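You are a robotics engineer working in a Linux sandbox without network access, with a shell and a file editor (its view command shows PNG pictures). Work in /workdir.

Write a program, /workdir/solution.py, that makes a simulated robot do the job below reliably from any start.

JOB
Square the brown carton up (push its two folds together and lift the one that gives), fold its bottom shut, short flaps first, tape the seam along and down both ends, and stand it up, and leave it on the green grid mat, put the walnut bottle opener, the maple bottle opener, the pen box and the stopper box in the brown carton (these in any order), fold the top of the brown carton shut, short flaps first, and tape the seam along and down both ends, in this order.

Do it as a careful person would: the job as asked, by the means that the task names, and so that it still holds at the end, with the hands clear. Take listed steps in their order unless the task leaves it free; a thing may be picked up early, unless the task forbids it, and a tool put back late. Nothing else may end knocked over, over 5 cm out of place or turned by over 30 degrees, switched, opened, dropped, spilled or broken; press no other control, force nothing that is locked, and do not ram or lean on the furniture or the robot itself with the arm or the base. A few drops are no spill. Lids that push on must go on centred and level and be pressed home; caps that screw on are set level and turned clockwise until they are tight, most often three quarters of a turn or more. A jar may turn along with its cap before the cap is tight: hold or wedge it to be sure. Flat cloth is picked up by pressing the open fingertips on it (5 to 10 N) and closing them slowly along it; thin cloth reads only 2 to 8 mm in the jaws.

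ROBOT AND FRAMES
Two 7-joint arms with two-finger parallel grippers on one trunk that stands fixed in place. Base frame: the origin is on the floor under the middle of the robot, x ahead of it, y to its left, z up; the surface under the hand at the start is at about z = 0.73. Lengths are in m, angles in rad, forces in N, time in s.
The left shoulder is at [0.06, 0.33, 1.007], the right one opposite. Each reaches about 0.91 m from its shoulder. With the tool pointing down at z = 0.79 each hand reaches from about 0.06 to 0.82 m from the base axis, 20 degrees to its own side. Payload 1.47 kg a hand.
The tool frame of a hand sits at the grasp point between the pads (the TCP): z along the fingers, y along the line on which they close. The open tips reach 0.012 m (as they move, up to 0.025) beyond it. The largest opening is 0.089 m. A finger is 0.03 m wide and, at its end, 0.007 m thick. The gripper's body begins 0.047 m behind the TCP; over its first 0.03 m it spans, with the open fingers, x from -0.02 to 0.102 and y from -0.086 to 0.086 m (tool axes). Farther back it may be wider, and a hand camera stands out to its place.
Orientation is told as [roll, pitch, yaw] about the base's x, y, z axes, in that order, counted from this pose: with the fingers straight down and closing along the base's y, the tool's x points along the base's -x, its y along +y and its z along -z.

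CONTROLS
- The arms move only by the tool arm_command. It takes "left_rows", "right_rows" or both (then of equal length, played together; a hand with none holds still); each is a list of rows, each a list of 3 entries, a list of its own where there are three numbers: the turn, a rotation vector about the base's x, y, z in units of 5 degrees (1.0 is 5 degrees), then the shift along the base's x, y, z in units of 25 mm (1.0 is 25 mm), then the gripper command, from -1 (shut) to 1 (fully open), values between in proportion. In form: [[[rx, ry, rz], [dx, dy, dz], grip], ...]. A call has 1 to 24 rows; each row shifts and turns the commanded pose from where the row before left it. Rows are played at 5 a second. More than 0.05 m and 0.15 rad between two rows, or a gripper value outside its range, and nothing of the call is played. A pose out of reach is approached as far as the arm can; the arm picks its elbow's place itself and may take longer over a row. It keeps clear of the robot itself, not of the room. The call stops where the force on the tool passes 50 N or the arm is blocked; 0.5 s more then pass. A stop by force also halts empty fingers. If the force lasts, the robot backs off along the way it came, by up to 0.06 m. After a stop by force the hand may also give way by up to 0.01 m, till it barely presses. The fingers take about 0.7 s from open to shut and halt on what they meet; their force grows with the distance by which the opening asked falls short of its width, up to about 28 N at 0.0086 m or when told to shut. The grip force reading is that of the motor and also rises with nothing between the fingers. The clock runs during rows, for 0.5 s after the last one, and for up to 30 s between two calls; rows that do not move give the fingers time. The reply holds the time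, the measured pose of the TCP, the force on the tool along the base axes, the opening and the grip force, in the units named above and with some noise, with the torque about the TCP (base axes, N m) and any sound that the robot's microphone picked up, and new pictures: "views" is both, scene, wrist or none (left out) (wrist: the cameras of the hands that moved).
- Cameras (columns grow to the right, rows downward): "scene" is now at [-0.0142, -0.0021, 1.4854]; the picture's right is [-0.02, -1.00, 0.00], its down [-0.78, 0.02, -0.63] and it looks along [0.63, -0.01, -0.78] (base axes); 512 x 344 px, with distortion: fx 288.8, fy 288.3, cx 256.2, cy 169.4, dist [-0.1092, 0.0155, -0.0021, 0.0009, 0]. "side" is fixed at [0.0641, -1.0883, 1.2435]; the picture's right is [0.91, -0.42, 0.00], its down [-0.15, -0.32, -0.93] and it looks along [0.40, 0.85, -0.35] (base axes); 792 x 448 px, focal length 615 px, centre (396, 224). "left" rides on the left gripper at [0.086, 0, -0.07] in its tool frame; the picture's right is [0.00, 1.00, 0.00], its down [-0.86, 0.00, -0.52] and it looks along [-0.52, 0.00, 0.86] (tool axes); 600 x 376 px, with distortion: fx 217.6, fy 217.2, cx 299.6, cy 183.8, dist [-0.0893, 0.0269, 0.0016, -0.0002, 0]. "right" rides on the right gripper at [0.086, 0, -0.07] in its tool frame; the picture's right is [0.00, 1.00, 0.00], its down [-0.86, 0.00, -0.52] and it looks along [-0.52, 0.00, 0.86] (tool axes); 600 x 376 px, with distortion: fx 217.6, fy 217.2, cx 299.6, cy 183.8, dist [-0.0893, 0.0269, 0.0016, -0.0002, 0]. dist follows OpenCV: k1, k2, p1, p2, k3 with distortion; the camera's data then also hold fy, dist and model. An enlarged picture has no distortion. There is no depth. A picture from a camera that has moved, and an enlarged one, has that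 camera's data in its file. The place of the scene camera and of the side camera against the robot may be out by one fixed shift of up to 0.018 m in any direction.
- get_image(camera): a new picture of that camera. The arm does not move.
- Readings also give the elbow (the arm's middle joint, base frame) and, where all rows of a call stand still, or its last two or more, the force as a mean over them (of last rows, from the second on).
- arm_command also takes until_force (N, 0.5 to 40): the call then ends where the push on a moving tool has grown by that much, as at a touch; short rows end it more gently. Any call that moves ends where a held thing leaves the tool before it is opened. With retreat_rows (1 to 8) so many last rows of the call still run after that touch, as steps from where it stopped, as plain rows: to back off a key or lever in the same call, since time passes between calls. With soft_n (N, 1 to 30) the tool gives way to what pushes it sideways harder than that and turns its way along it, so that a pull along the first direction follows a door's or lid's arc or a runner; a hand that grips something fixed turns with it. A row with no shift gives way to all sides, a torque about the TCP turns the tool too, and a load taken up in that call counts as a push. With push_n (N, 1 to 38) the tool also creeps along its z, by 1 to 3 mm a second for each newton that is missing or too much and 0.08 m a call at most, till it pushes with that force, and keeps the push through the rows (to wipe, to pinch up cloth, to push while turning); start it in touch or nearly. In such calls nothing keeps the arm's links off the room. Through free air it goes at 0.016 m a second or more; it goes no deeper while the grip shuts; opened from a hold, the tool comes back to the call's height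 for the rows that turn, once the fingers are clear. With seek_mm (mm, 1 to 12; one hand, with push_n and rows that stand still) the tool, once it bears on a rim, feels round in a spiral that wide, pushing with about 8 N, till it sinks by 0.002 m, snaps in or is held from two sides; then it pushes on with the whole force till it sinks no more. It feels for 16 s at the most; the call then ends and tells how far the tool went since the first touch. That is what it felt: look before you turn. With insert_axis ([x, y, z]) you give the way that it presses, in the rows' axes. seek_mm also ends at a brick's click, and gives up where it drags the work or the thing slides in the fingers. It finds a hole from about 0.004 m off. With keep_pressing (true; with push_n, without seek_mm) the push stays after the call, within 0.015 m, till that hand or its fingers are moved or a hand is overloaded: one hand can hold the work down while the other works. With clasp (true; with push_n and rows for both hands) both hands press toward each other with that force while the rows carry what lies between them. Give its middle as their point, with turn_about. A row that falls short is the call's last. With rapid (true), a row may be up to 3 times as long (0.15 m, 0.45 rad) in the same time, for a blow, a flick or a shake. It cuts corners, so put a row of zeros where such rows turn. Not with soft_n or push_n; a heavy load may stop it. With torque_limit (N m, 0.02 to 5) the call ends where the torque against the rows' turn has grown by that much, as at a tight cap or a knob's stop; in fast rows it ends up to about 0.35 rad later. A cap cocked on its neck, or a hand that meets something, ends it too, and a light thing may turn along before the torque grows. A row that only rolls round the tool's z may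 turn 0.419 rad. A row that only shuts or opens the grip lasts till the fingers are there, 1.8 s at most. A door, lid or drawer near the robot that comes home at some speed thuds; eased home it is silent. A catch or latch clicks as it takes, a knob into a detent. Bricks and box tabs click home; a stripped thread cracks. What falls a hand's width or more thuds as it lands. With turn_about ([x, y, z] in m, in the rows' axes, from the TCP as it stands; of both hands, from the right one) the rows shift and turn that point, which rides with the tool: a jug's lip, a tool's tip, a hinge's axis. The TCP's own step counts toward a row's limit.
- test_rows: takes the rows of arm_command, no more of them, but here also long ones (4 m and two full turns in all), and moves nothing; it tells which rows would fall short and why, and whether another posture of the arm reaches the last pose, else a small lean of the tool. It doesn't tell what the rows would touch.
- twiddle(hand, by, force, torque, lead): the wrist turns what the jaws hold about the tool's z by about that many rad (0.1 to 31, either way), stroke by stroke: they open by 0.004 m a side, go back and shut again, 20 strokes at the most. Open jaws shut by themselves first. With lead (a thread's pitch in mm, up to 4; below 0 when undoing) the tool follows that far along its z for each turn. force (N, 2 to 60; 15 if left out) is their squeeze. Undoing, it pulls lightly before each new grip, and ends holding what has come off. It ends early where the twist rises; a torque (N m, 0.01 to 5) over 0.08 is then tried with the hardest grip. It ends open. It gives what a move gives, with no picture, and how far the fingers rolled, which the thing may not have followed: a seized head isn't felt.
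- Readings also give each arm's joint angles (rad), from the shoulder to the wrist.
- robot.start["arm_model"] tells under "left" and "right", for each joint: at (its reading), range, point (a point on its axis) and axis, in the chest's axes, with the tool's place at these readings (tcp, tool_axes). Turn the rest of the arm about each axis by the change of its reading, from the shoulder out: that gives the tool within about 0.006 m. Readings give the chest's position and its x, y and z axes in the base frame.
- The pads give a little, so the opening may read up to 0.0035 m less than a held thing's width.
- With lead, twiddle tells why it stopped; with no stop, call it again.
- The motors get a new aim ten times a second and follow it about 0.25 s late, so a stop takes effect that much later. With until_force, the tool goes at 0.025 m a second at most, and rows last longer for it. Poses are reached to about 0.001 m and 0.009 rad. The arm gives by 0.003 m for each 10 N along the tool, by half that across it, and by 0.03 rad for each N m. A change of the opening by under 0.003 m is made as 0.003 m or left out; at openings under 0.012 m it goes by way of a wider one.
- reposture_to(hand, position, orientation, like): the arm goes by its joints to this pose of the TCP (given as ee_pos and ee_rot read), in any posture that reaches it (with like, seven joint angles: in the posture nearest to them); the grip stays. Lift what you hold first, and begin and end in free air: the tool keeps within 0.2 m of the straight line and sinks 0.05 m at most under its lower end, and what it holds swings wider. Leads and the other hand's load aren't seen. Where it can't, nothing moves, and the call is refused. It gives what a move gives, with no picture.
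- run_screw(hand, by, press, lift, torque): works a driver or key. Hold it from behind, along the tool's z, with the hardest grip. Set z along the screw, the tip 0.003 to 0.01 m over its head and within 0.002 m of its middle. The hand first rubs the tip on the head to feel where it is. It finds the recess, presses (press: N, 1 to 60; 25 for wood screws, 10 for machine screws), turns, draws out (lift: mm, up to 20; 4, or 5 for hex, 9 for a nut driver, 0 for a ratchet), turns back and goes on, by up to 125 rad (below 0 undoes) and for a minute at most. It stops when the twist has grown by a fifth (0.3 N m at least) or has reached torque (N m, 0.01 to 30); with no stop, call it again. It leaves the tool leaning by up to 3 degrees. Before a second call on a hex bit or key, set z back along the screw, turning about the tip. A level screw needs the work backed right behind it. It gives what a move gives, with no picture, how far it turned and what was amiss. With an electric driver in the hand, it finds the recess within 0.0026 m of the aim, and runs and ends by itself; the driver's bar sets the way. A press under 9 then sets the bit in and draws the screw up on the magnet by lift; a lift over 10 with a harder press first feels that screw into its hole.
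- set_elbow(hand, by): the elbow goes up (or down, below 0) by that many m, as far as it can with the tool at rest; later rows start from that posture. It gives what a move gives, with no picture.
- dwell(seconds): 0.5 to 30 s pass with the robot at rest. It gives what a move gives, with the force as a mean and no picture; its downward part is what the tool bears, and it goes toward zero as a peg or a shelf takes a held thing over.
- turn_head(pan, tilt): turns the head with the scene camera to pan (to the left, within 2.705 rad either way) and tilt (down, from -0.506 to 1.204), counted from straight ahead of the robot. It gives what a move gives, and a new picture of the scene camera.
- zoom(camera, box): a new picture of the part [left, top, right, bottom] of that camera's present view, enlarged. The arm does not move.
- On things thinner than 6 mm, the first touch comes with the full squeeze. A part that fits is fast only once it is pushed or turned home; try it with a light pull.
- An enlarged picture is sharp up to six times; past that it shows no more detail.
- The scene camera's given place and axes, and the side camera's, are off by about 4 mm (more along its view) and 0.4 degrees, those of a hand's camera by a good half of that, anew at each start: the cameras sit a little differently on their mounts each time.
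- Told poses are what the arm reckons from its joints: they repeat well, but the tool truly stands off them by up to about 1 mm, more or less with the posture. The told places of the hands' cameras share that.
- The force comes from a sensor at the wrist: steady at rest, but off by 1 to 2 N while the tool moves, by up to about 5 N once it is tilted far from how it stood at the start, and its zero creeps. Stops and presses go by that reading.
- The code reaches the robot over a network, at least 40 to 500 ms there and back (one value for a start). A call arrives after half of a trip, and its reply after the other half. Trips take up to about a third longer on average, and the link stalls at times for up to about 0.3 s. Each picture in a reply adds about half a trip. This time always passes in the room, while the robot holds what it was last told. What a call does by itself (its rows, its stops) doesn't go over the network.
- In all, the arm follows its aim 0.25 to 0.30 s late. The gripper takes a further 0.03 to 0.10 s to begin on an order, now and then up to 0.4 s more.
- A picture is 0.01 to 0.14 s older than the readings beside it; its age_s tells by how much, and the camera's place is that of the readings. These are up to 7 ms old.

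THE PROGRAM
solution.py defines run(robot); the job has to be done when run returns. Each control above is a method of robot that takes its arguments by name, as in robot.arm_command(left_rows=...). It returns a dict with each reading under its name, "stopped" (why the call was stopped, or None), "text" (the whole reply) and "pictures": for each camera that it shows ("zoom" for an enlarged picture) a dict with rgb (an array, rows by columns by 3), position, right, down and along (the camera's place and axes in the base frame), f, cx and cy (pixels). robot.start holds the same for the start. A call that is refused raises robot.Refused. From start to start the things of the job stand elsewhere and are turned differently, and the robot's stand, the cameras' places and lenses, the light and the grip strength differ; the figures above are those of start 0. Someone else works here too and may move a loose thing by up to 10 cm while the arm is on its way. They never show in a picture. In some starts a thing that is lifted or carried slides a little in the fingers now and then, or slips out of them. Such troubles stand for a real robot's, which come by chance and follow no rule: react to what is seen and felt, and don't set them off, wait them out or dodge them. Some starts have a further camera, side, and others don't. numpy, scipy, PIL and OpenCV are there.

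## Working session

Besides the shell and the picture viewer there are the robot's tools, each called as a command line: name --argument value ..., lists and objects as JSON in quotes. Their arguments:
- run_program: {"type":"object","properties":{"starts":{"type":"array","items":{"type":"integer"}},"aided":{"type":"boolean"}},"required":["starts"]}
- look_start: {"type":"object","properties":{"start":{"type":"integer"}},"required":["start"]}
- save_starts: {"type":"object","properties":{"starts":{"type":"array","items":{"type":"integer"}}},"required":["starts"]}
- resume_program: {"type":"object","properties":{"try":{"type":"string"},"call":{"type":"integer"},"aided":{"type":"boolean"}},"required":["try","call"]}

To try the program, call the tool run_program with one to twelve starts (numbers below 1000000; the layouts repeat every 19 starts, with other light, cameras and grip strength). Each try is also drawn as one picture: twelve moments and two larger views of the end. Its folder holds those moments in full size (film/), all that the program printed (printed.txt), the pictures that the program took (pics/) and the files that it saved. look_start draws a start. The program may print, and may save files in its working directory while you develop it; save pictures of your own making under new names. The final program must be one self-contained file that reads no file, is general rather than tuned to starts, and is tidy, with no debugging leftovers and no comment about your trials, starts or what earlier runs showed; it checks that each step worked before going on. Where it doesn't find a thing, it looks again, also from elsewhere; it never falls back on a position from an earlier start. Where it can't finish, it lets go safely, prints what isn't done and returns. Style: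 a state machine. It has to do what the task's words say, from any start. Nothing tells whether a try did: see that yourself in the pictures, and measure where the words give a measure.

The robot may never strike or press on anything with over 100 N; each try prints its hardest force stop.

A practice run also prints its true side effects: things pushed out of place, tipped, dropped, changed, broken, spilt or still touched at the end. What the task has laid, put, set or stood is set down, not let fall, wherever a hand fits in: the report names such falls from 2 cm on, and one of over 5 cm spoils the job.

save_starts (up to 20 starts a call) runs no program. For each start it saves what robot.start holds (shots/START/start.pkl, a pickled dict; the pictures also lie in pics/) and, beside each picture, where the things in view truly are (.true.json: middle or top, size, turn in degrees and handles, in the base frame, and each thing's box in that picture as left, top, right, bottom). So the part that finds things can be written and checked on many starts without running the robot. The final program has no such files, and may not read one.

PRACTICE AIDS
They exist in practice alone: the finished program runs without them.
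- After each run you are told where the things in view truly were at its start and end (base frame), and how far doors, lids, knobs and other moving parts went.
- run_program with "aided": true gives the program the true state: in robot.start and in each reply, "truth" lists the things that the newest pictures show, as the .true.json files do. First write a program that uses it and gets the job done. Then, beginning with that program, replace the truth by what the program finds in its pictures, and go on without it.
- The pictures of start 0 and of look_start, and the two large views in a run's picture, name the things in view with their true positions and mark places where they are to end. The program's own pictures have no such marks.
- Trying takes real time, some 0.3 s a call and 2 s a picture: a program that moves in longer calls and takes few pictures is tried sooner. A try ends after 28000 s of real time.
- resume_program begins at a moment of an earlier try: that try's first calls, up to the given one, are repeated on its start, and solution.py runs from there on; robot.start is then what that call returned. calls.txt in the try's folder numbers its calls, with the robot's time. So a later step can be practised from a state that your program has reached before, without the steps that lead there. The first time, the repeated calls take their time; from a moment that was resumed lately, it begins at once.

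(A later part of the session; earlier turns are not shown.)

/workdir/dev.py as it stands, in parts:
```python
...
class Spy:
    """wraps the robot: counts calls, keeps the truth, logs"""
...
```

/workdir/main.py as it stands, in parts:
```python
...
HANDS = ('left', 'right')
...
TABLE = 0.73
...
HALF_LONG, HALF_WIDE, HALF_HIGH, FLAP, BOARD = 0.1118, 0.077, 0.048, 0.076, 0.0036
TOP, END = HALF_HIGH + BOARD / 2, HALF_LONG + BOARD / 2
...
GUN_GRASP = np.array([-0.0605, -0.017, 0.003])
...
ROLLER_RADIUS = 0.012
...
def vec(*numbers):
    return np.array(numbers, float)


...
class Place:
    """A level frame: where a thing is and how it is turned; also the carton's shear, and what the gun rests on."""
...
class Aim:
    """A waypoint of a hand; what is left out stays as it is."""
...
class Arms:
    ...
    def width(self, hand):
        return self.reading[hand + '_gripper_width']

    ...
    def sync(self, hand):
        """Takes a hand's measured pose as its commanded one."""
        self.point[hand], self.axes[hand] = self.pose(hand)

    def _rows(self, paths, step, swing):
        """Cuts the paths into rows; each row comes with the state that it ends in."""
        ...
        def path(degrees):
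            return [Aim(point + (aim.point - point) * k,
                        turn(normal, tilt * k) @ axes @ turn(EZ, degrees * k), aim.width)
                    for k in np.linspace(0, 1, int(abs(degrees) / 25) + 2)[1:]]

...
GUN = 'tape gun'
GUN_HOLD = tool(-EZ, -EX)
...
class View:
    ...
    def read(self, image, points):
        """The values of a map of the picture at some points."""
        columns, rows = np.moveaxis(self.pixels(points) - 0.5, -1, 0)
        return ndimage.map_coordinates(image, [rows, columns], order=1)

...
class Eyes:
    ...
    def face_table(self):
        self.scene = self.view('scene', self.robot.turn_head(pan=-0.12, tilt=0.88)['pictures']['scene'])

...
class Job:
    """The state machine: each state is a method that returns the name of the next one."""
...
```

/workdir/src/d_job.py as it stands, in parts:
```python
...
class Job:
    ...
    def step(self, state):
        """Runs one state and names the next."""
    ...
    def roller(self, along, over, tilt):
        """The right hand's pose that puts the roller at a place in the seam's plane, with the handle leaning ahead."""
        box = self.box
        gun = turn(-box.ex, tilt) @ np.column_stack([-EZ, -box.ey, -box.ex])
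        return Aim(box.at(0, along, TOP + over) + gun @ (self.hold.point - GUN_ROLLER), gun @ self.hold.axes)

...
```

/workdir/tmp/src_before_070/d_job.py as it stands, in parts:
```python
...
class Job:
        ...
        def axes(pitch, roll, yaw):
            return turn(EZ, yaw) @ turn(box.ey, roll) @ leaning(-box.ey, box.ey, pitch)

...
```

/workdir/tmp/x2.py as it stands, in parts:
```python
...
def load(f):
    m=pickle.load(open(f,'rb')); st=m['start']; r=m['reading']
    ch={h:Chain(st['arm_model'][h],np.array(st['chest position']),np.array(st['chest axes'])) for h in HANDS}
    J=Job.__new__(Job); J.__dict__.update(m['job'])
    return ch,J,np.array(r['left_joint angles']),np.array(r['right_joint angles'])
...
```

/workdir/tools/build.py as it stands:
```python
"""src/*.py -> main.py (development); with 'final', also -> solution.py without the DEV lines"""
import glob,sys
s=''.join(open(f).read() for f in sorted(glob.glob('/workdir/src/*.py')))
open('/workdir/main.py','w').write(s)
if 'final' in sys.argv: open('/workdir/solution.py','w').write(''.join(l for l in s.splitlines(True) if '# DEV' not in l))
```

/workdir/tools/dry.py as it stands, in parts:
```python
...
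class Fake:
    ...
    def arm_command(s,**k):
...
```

resume_program --try "107_start327" --call 297 --aided true

```text
start 327: the program ran to its end; ended at 796 s after 23 calls; force stops 0; side effects: carton back top is still touched; carton front top is still touched; tape gun is still touched; picture: runs/110_start327/film.png
truly, at the start (base frame, m): brown carton middle [0.538, 0.015, 0.732], turned -90.0 degrees; green grid mat top [0.538, -0.06, 0.73], turned -90.0 degrees; walnut bottle opener middle [0.473, 0.205, 0.741], turned -90.0 degrees; brown carton inside top [0.496, 0.015, 0.808], turned -90.0 degrees; maple bottle opener middle [0.433, 0.366, 0.741], turned -88.0 degrees; pen box middle [0.603, 0.255, 0.743], turned -180.0 degrees; stopper box middle [0.693, 0.27, 0.749], turned -122.0 degrees; brown carton back bottom flap middle [0.452, -0.135, 0.741], turned to 0.0 degrees (shut 90.0, open 0.0); brown carton front bottom flap middle [0.452, 0.015, 0.732], turned to 0.0 degrees (shut 90.0, open 0.0); brown carton left bottom flap middle [0.456, 0.05, 0.738], turned to 0.0 degrees (shut 90.0, open 0.0); brown carton back wall middle [0.538, -0.135, 0.741], turned to 178.0 degrees (shut 90.0, open 0.0); brown carton right bottom flap middle [0.456, -0.17, 0.734], turned to -0.0 degrees (shut 90.0, open 0.0); brown carton left wall middle [0.538, 0.05, 0.738], turned to 2.0 degrees (shut 90.0, open 0.0); brown carton right wall middle [0.538, -0.17, 0.734], turned to 2.0 degrees (shut 90.0, open 0.0); brown carton back top flap middle [0.624, -0.135, 0.741], turned to 0.0 degrees (shut 90.0, open 0.0); brown carton front top flap middle [0.624, 0.015, 0.732], turned to 0.0 degrees (shut 90.0, open 0.0)
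truly, at the end (base frame, m): brown carton middle [0.616, -0.082, 0.78], turned -77.0 degrees; pen box middle [0.534, -0.127, 0.794], turned -161.0 degrees; brown carton left top flap middle [0.525, -0.027, 0.824], turned to 90.0 degrees (shut 90.0, open 0.0); brown carton left wall middle [0.516, 0.01, 0.78], turned to 89.8 degrees (shut 90.0, open 0.0); red tape gun middle [0.557, -0.164, 0.99], turned -78.0 degrees; brown carton front top flap middle [0.579, -0.09, 0.828], turned to 90.3 degrees (shut 90.0, open 0.0); brown carton back top flap middle [0.504, -0.108, 0.828], turned to 90.3 degrees (shut 90.0, open 0.0); brown carton back wall middle [0.466, -0.117, 0.78], turned to 90.2 degrees (shut 90.0, open 0.0); brown carton right top flap middle [0.558, -0.171, 0.824], turned to 90.0 degrees (shut 90.0, open 0.0); brown carton right wall middle [0.566, -0.208, 0.78], turned to 89.8 degrees (shut 90.0, open 0.0); carton leaflet middle [0.887, -0.08, 0.863], turned -90.0 degrees
truly, parts that move: brown carton back bottom flap turns from 90 (shut) to 0 (open) degrees: 0 at the start, 0 to 0 on the way, 0 at the end; brown carton front bottom flap turns from 90 (shut) to 0 (open) degrees: 0 at the start, 0 to 0 on the way, 0 at the end; brown carton left bottom flap turns from 90 (shut) to 0 (open) degrees: 0 at the start, 0 to 0 on the way, 0 at the end; brown carton back wall turns from 90 (shut) to 0 (open) degrees: 178 at the start, 90.2 to 178 on the way, 90.2 at the end; brown carton right bottom flap turns from 90 (shut) to 0 (open) degrees: -0 at the start, -0 to -0 on the way, -0 at the end; brown carton left wall turns from 90 (shut) to 0 (open) degrees: 2 at the start, 2 to 89.8 on the way, 89.8 at the end; brown carton right wall turns from 90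 (shut) to 0 (open) degrees: 2 at the start, 2 to 89.8 on the way, 89.8 at the end; brown carton back top flap turns from 90 (shut) to 0 (open) degrees: 0 at the start, 0 to 90.3 on the way, 90.3 at the end
299 first_end
```

```bash
cd /workdir && cat > solution.py <<'E'
import sys; sys.path[:0]=['/workdir','/workdir/tmp']
from dev import *
import pickle
def run(robot):
    S=pickle.load(open('/workdir/shots/0/start.pkl','rb'))
    if 'arm_model' not in robot.start: robot.start.update({k:S[k] for k in('arm_model',)})
    spy=Spy(robot,297); spy.goods=False; spy.log=open('log.txt','w')
    r=robot.dwell(seconds=0.5)
    robot.get_image(camera='scene'); robot.get_image(camera='side')
    J=Job(spy); spy.job=J; J.arms.reading=r
    for h in HANDS: J.arms.sync(h)
    J.arms.opening['right']=0; J.arms.loads['right']=(GUN,J.arms.width('right'))
    J.mat=Place(0.538,-0.06,TABLE,0)
    J.work=J.box=Place(0.542,-0.099,TABLE+HALF_HIGH+0.002,13); J.hold=Aim(GUN_GRASP,GUN_HOLD)
    J.upright=True; J.waiting=[]; J.holding_flaps=True; J.gun=J.gun_home=Place(0.562,-0.373,0.759,5); J.free['left']=np.zeros(3)
    J.eyes.white={'right':np.zeros(2)}
    J.first_seen=vec(*GUN_GRASP,0,0)
    wall=-END-ROLLER_RADIUS
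    rows=J.arms._rows({'right':[J.roller(wall-0.08,0,-40)]},0.03,0.12)['right']
    for row,st in rows: J.arms.reading=spy.arm_command(right_rows=[row])
    J.arms.point['right'],J.arms.axes['right'],_=st
    state='first_end'
    for i in range(14):
        print(spy.n,state,flush=True); J.now=state; state=J.step(state)
        if i==0: J.eyes.face_table()
        if state in('seam','stop'): break
E
```

```text
(no output)
```

resume_program --try "107_start327" --call 297 --aided true

```text
start 327: the program ran to its end; ended at 805 s after 34 calls; force stops 0; side effects: carton back top is still touched; carton front top is still touched; tape gun is still touched; picture: runs/111_start327/film.png
truly, at the start (base frame, m): brown carton middle [0.538, 0.015, 0.732], turned -90.0 degrees; green grid mat top [0.538, -0.06, 0.73], turned -90.0 degrees; walnut bottle opener middle [0.473, 0.205, 0.741], turned -90.0 degrees; brown carton inside top [0.496, 0.015, 0.808], turned -90.0 degrees; maple bottle opener middle [0.433, 0.366, 0.741], turned -88.0 degrees; pen box middle [0.603, 0.255, 0.743], turned -180.0 degrees; stopper box middle [0.693, 0.27, 0.749], turned -122.0 degrees; brown carton back bottom flap middle [0.452, -0.135, 0.741], turned to 0.0 degrees (shut 90.0, open 0.0); brown carton front bottom flap middle [0.452, 0.015, 0.732], turned to 0.0 degrees (shut 90.0, open 0.0); brown carton left bottom flap middle [0.456, 0.05, 0.738], turned to 0.0 degrees (shut 90.0, open 0.0); brown carton back wall middle [0.538, -0.135, 0.741], turned to 178.0 degrees (shut 90.0, open 0.0); brown carton right bottom flap middle [0.456, -0.17, 0.734], turned to -0.0 degrees (shut 90.0, open 0.0); brown carton left wall middle [0.538, 0.05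, 0.738], turned to 2.0 degrees (shut 90.0, open 0.0); brown carton right wall middle [0.538, -0.17, 0.734], turned to 2.0 degrees (shut 90.0, open 0.0); brown carton back top flap middle [0.624, -0.135, 0.741], turned to 0.0 degrees (shut 90.0, open 0.0); brown carton front top flap middle [0.624, 0.015, 0.732], turned to 0.0 degrees (shut 90.0, open 0.0)
truly, at the end (base frame, m): brown carton middle [0.616, -0.082, 0.78], turned -77.0 degrees; pen box middle [0.534, -0.127, 0.794], turned -161.0 degrees; brown carton left top flap middle [0.525, -0.027, 0.824], turned to 90.0 degrees (shut 90.0, open 0.0); brown carton left wall middle [0.516, 0.01, 0.78], turned to 89.8 degrees (shut 90.0, open 0.0); red tape gun middle [0.556, -0.162, 0.99], turned -79.0 degrees; brown carton front top flap middle [0.579, -0.09, 0.828], turned to 90.3 degrees (shut 90.0, open 0.0); brown carton back top flap middle [0.504, -0.108, 0.828], turned to 90.3 degrees (shut 90.0, open 0.0); brown carton back wall middle [0.466, -0.117, 0.78], turned to 90.2 degrees (shut 90.0, open 0.0); brown carton back bottom flap middle [0.504, -0.108, 0.732], turned to 90.0 degrees (shut 90.0, open 0.0); brown carton right top flap middle [0.558, -0.171, 0.824], turned to 90.0 degrees (shut 90.0, open 0.0); brown carton right wall middle [0.566, -0.208, 0.78], turned to 89.8 degrees (shut 90.0, open 0.0); carton leaflet middle [0.887, -0.08, 0.863], turned -90.0 degrees
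truly, parts that move: brown carton back bottom flap turns from 90 (shut) to 0 (open) degrees: 0 at the start, 0 to 90 on the way, 90 at the end; brown carton front bottom flap turns from 90 (shut) to 0 (open) degrees: 0 at the start, 0 to 0 on the way, 0 at the end; brown carton left bottom flap turns from 90 (shut) to 0 (open) degrees: 0 at the start, 0 to 0 on the way, 0 at the end; brown carton back wall turns from 90 (shut) to 0 (open) degrees: 178 at the start, 90.2 to 178 on the way, 90.2 at the end; brown carton right bottom flap turns from 90 (shut) to 0 (open) degrees: -0 at the start, -0 to -0 on the way, -0 at the end; brown carton left wall turns from 90 (shut) to 0 (open) degrees: 2 at the start, 2 to 89.8 on the way, 89.8 at the end; brown carton right wall turns from 90 (shut) to 0 (open) degrees: 2 at the start, 2 to 89.8 on the way, 89.8 at the end; brown carton back top flap turns from 90 (shut) to 0 (open) degrees: 0 at the start, 0 to 90.3 on the way, 90.3 at the end
306 first_end
```

```bash
cd /workdir && cut -c1-250 runs/111_start327/log.txt | head -40
```

```text
298 run:20 t753 l15N R[0.637 -0.566 0.956] F[0.8 -0.7 -4.7] w22 bb90 bt90 ft90 lt90 lw89 rt90 r7? c[0.616, -0.082, 0.78] y-77.0 t90
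299 run:20 t754 l15N R[0.635 -0.552 0.957] F[0.3 -0.8 -4.4] w22 
300 run:20 t755 l15N R[0.632 -0.537 0.957] F[0.5 -0.8 -4.8] w22 
301 run:20 t756 l15N R[0.63 -0.523 0.958] F[0.4 -0.6 -4.4] w22 
302 run:20 t757 l15N R[0.627 -0.509 0.959] F[0.3 -1.0 -4.5] w22 
303 run:20 t758 l15N R[0.626 -0.494 0.96] F[0.6 -0.9 -4.2] w22 
304 run:20 t759 l15N R[0.624 -0.48 0.961] F[0.6 -0.5 -4.7] w22 
305 run:20 t760 l15N R[0.621 -0.466 0.962] F[0.3 -0.7 -4.4] w22 !J6=-1.44 
306 run:20 t762 l15N R[0.62 -0.452 0.963] F[0.4 -1.0 -4.2] w22 !J6=-1.49 
307 first_end:1544 t762 l15N R[0.62 -0.452 0.963] F[0.3 -0.6 -4.6] w22 !J6=-1.49 rol -205.9 -0.1 -40 true -205.8 -1.5 x-1.8 
308 first_end:1545 t766 l15N R[0.609 -0.402 0.933] F[0.7 -0.6 -4.7] w22 !J6=-1.56 rol -155.1 -29.6 -40 true -154.6 -31.5 x-1.2 
310 first_end:1548 t768 l15N R[0.604 -0.381 0.92] F[0.2 -0.8 -4.5] w22 !J6=-1.60 rol -133.5 -42.6 -40 true -132.3 -43.3 x-1.1 
311 first_end:1550 t770 l15N R[0.603 -0.377 0.919] F[0.0 -0.7 -4.6] w22 !J6=-1.60 rol -129.6 -43.5 -40 true -128.2 -43.3 x-1.2 
312 first_end:1550 t771 l15N R[0.602 -0.373 0.92] F[0.4 -0.5 -4.3] w22 !J6=-1.61 rol -125.2 -42.8 -40 true -125.0 -44.5 x-0.6 
313 first_end:1550 t772 l15N R[0.602 -0.37 0.92] F[1.1 -3.5 -4.2] w22 !J6=-1.61 rol -124.2 -44.3 -39 true -123.2 -45.1 x-1.0 
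314 first_end:1550 t774 l15N R[0.601 -0.369 0.921] F[1.2 -4.9 -4.2] w22 !J6=-1.61 rol -123.7 -44.5 -39 true -124.8 -47.7 x-0.2  heard: rip
315 first_end:1554 t776 l15N R[0.6 -0.362 0.94] F[1.1 -3.9 -4.9] w22 !J6=-1.57 rol -123.6 -33.5 -36 true -124.8 -35.8 x0.1  heard: rip
316 first_end:1555 t778 l15N R[0.599 -0.361 0.94] F[1.2 -5.7 -4.9] w22 !J6=-1.57 rol -123.4 -34.2 -36 true -124.6 -37.3 x-2.4 
317 first_end:1554 t780 l15N R[0.597 -0.35 0.961] F[1.9 -4.7 -5.1] w22 !J6=-1.54 rol -122.7 -23.0 -32 true -123.0 -24.5 x-0.7 
318 first_end:1554 t783 l15N R[0.594 -0.337 0.984] F[1.6 -4.7 -5.1] w22 !J6=-1.49 rol -122.8 -10.5 -27 true -124.3 -12.9 x0.5  heard: rip
319 first_end:1555 t784 l15N R[0.594 -0.336 0.985] F[1.7 -5.4 -4.6] w22 !J6=-1.49 rol -122.7 -10.1 -26 true -125.1 -13.0 x-0.9 
320 first_end:1556 t790 l15N R[0.574 -0.25 1.045] F[0.5 -0.8 -4.3] w22 rol -109.7 15.8 -3 true -111.3 14.3 x0.1 
321 first_end:1556 t794 l15N R[0.559 -0.191 1.053] F[0.3 -0.8 -4.6] w22 rol -94.6 18.6 10 true -96.1 17.2 x-2.3 
322 first_end:1561 t795 l15N R[0.56 -0.19 1.051] F[0.7 -0.8 -4.4] w22 rol -94.6 16.7 10 true -95.8 15.3 x-3.8 
323 first_end:1561 t796 l15N R[0.56 -0.19 1.049] F[0.1 -0.9 -4.3] w22 rol -94.4 15.1 10 true -96.1 14.2 x-2.4 
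324 first_end:1561 t798 l15N R[0.56 -0.19 1.048] F[0.5 -1.1 -4.7] w22 rol -94.4 13.3 10 true -96.3 12.2 x-1.3 
325 first_end:1561 t799 l15N R[0.559 -0.19 1.046] F[0.5 -1.0 -4.7] w22 rol -94.3 11.6 10 true -96.1 10.2 x-2.4 
326 first_end:1561 t801 l15N R[0.56 -0.19 1.045] F[0.6 -0.8 -0.1] w22 rol -94.3 10.8 10 true -93.9 9.5 x-0.7  heard: rip
327 first_end:1565 t804 l15N R[0.547 -0.136 1.045] F[0.2 -1.6 2.3] w22 rol -39.8 11.9 10 true -42.8 9.9 x-2.2  heard: rip, rip
```

```bash
cd /workdir && python3 - <<'E'
s=open('solution.py').read()
a=s.index("    wall=-END"); 
s=s[:a]+'''    true=J.box; J.box=Place(*true.at(0,0.05,0),13)
    state='first_end'
    for i in range(8):
        print(spy.n,state,flush=True); J.now=state; state=J.step(state)
        if i==0: J.eyes.face_table()
        if i==1: J.box=true
        if state in('seam','stop'): break
'''
open('solution.py','w').write(s)
E
```

```text
(no output)
```

resume_program --try "107_start327" --call 297 --aided true

```text
start 327: the program ran to its end; ended at 866 s after 53 calls; force stops 0; side effects: carton back top is still touched; carton front top is still touched; tape gun is still touched; picture: runs/112_start327/film.png
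truly, at the start (base frame, m): brown carton middle [0.538, 0.015, 0.732], turned -90.0 degrees; green grid mat top [0.538, -0.06, 0.73], turned -90.0 degrees; walnut bottle opener middle [0.473, 0.205, 0.741], turned -90.0 degrees; brown carton inside top [0.496, 0.015, 0.808], turned -90.0 degrees; maple bottle opener middle [0.433, 0.366, 0.741], turned -88.0 degrees; pen box middle [0.603, 0.255, 0.743], turned -180.0 degrees; stopper box middle [0.693, 0.27, 0.749], turned -122.0 degrees; brown carton back bottom flap middle [0.452, -0.135, 0.741], turned to 0.0 degrees (shut 90.0, open 0.0); brown carton front bottom flap middle [0.452, 0.015, 0.732], turned to 0.0 degrees (shut 90.0, open 0.0); brown carton left bottom flap middle [0.456, 0.05, 0.738], turned to 0.0 degrees (shut 90.0, open 0.0); brown carton back wall middle [0.538, -0.135, 0.741], turned to 178.0 degrees (shut 90.0, open 0.0); brown carton right bottom flap middle [0.456, -0.17, 0.734], turned to -0.0 degrees (shut 90.0, open 0.0); brown carton left wall middle [0.538, 0.05, 0.738], turned to 2.0 degrees (shut 90.0, open 0.0); brown carton right wall middle [0.538, -0.17, 0.734], turned to 2.0 degrees (shut 90.0, open 0.0); brown carton back top flap middle [0.624, -0.135, 0.741], turned to 0.0 degrees (shut 90.0, open 0.0); brown carton front top flap middle [0.624, 0.015, 0.732], turned to 0.0 degrees (shut 90.0, open 0.0)
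truly, at the end (base frame, m): brown carton middle [0.616, -0.082, 0.78], turned -77.0 degrees; pen box middle [0.534, -0.127, 0.794], turned -161.0 degrees; brown carton left top flap middle [0.525, -0.028, 0.824], turned to 90.0 degrees (shut 90.0, open 0.0); brown carton left wall middle [0.516, 0.009, 0.78], turned to 89.7 degrees (shut 90.0, open 0.0); brown carton front top flap middle [0.579, -0.091, 0.828], turned to 90.3 degrees (shut 90.0, open 0.0); red tape gun middle [0.558, -0.164, 0.99], turned -77.0 degrees; brown carton back top flap middle [0.504, -0.109, 0.828], turned to 90.3 degrees (shut 90.0, open 0.0); brown carton back wall middle [0.467, -0.117, 0.78], turned to 90.3 degrees (shut 90.0, open 0.0); brown carton right top flap middle [0.558, -0.171, 0.824], turned to 90.0 degrees (shut 90.0, open 0.0); brown carton right wall middle [0.566, -0.209, 0.78], turned to 89.7 degrees (shut 90.0, open 0.0); carton leaflet middle [0.887, -0.08, 0.863], turned -90.0 degrees
truly, parts that move: brown carton back bottom flap turns from 90 (shut) to 0 (open) degrees: 0 at the start, 0 to 90 on the way, 90 at the end; brown carton front bottom flap turns from 90 (shut) to 0 (open) degrees: 0 at the start, 0 to 90 on the way, 90 at the end; brown carton left bottom flap turns from 90 (shut) to 0 (open) degrees: 0 at the start, 0 to 0 on the way, 0 at the end; brown carton back wall turns from 90 (shut) to 0 (open) degrees: 178 at the start, 90.2 to 178 on the way, 90.3 at the end; brown carton right bottom flap turns from 90 (shut) to 0 (open) degrees: -0 at the start, -0 to 89.7 on the way, 89.7 at the end; brown carton left wall turns from 90 (shut) to 0 (open) degrees: 2 at the start, 2 to 89.8 on the way, 89.7 at the end; brown carton right wall turns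 from 90 (shut) to 0 (open) degrees: 2 at the start, 2 to 89.8 on the way, 89.7 at the end; brown carton back top flap turns from 90 (shut) to 0 (open) degrees: 0 at the start, 0 to 90.3 on the way, 90.3 at the end
297 first_end
first_end: a hand met something on its way
300 leave_seam
302 put_gun
311 take_gun
319 lift_gun
324 first_end
```

```bash
cd /workdir && cut -c1-250 runs/112_start327/log.txt | head -8
```

```text
298 first_end:1544 t755 l15N R[0.609 -0.403 0.963] F[0.6 -0.9 -4.9] w22 !J6=-1.52 rol -205.0 1.1 -40 true -205.6 -1.5 x-1.8 bt90 ft90 lt90 lw89 rt90 r7? c[0.616, -0.082, 0.78] y-77.0 t90
299 first_end:1545 t758 l7N R[0.6 -0.366 0.937] F[0.8 -2.4 -4.4] w22 !J6=-1.60 rol -173.5 -31.5 -38 true -173.8 -33.5 x-0.9 bt88 ft87 lt89 lw89 rt89 r7? c[0.616, -0.082, 0.78] y-77.0 t90 heard: rip stopped in row 12 (right hand): the force on the too
301 leave_seam:1615 t761 l7N R[0.606 -0.39 0.941] F[0.6 -0.7 -4.7] w22 !J6=-1.57 
302 leave_seam:1620 t764 l7N R[0.65 -0.55 0.955] F[0.2 -0.5 -4.2] w22  heard: snap
303 put_gun:1629 t767 l7N R[0.59 -0.553 0.981] F[0.6 -0.2 -4.6] w22 q[-0.4 0.1 -0.0 2.1 0.3 0.5 1.9] e[0.12 -0.36 1.3] 
304 put_gun:1629 t769 l7N R[0.506 -0.425 0.959] F[-0.1 -0.6 -4.9] w22 q[-0.6 0.2 0.1 1.8 0.5 1.5 2.4] e[0.16 -0.39 1.28] bt87 ft87 lt89 lw89 rt89 r7? c[0.616, -0.082, 0.78] y-77.0 t90
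305 put_gun:1630 t772 l8N R[0.505 -0.425 0.808] F[0.0 -0.6 -4.7] w22 bt88 ft87 lt89 lw89 rt89 r7? c[0.616, -0.082, 0.78] y-77.0 t90
306 put_gun:1631 t776 l8N R[0.503 -0.395 0.767] F[0.1 -0.8 -4.9] w22 !J7=2.89 
```

```bash
cd /workdir && python3 tools/build.py final && cp solution.py tmp/final_113.py && rm -rf tmp/src_113 && cp -r src tmp/src_113 && diff tmp/final_107.py solution.py; awk 'length>120' solution.py | wc -l
```

```text
1542c1542,1543
<         arms.go('right', self.roller(wall - 0.08, 0, -40), self.roller(wall - 0.03, -0.03, -40), step=0.03)
---
>         arms.go('right', self.roller(wall - 0.08, 0, -40), step=0.03)
>         arms.approach(8, right=[self.roller(wall - 0.03, -0.03, -40)])
0
```

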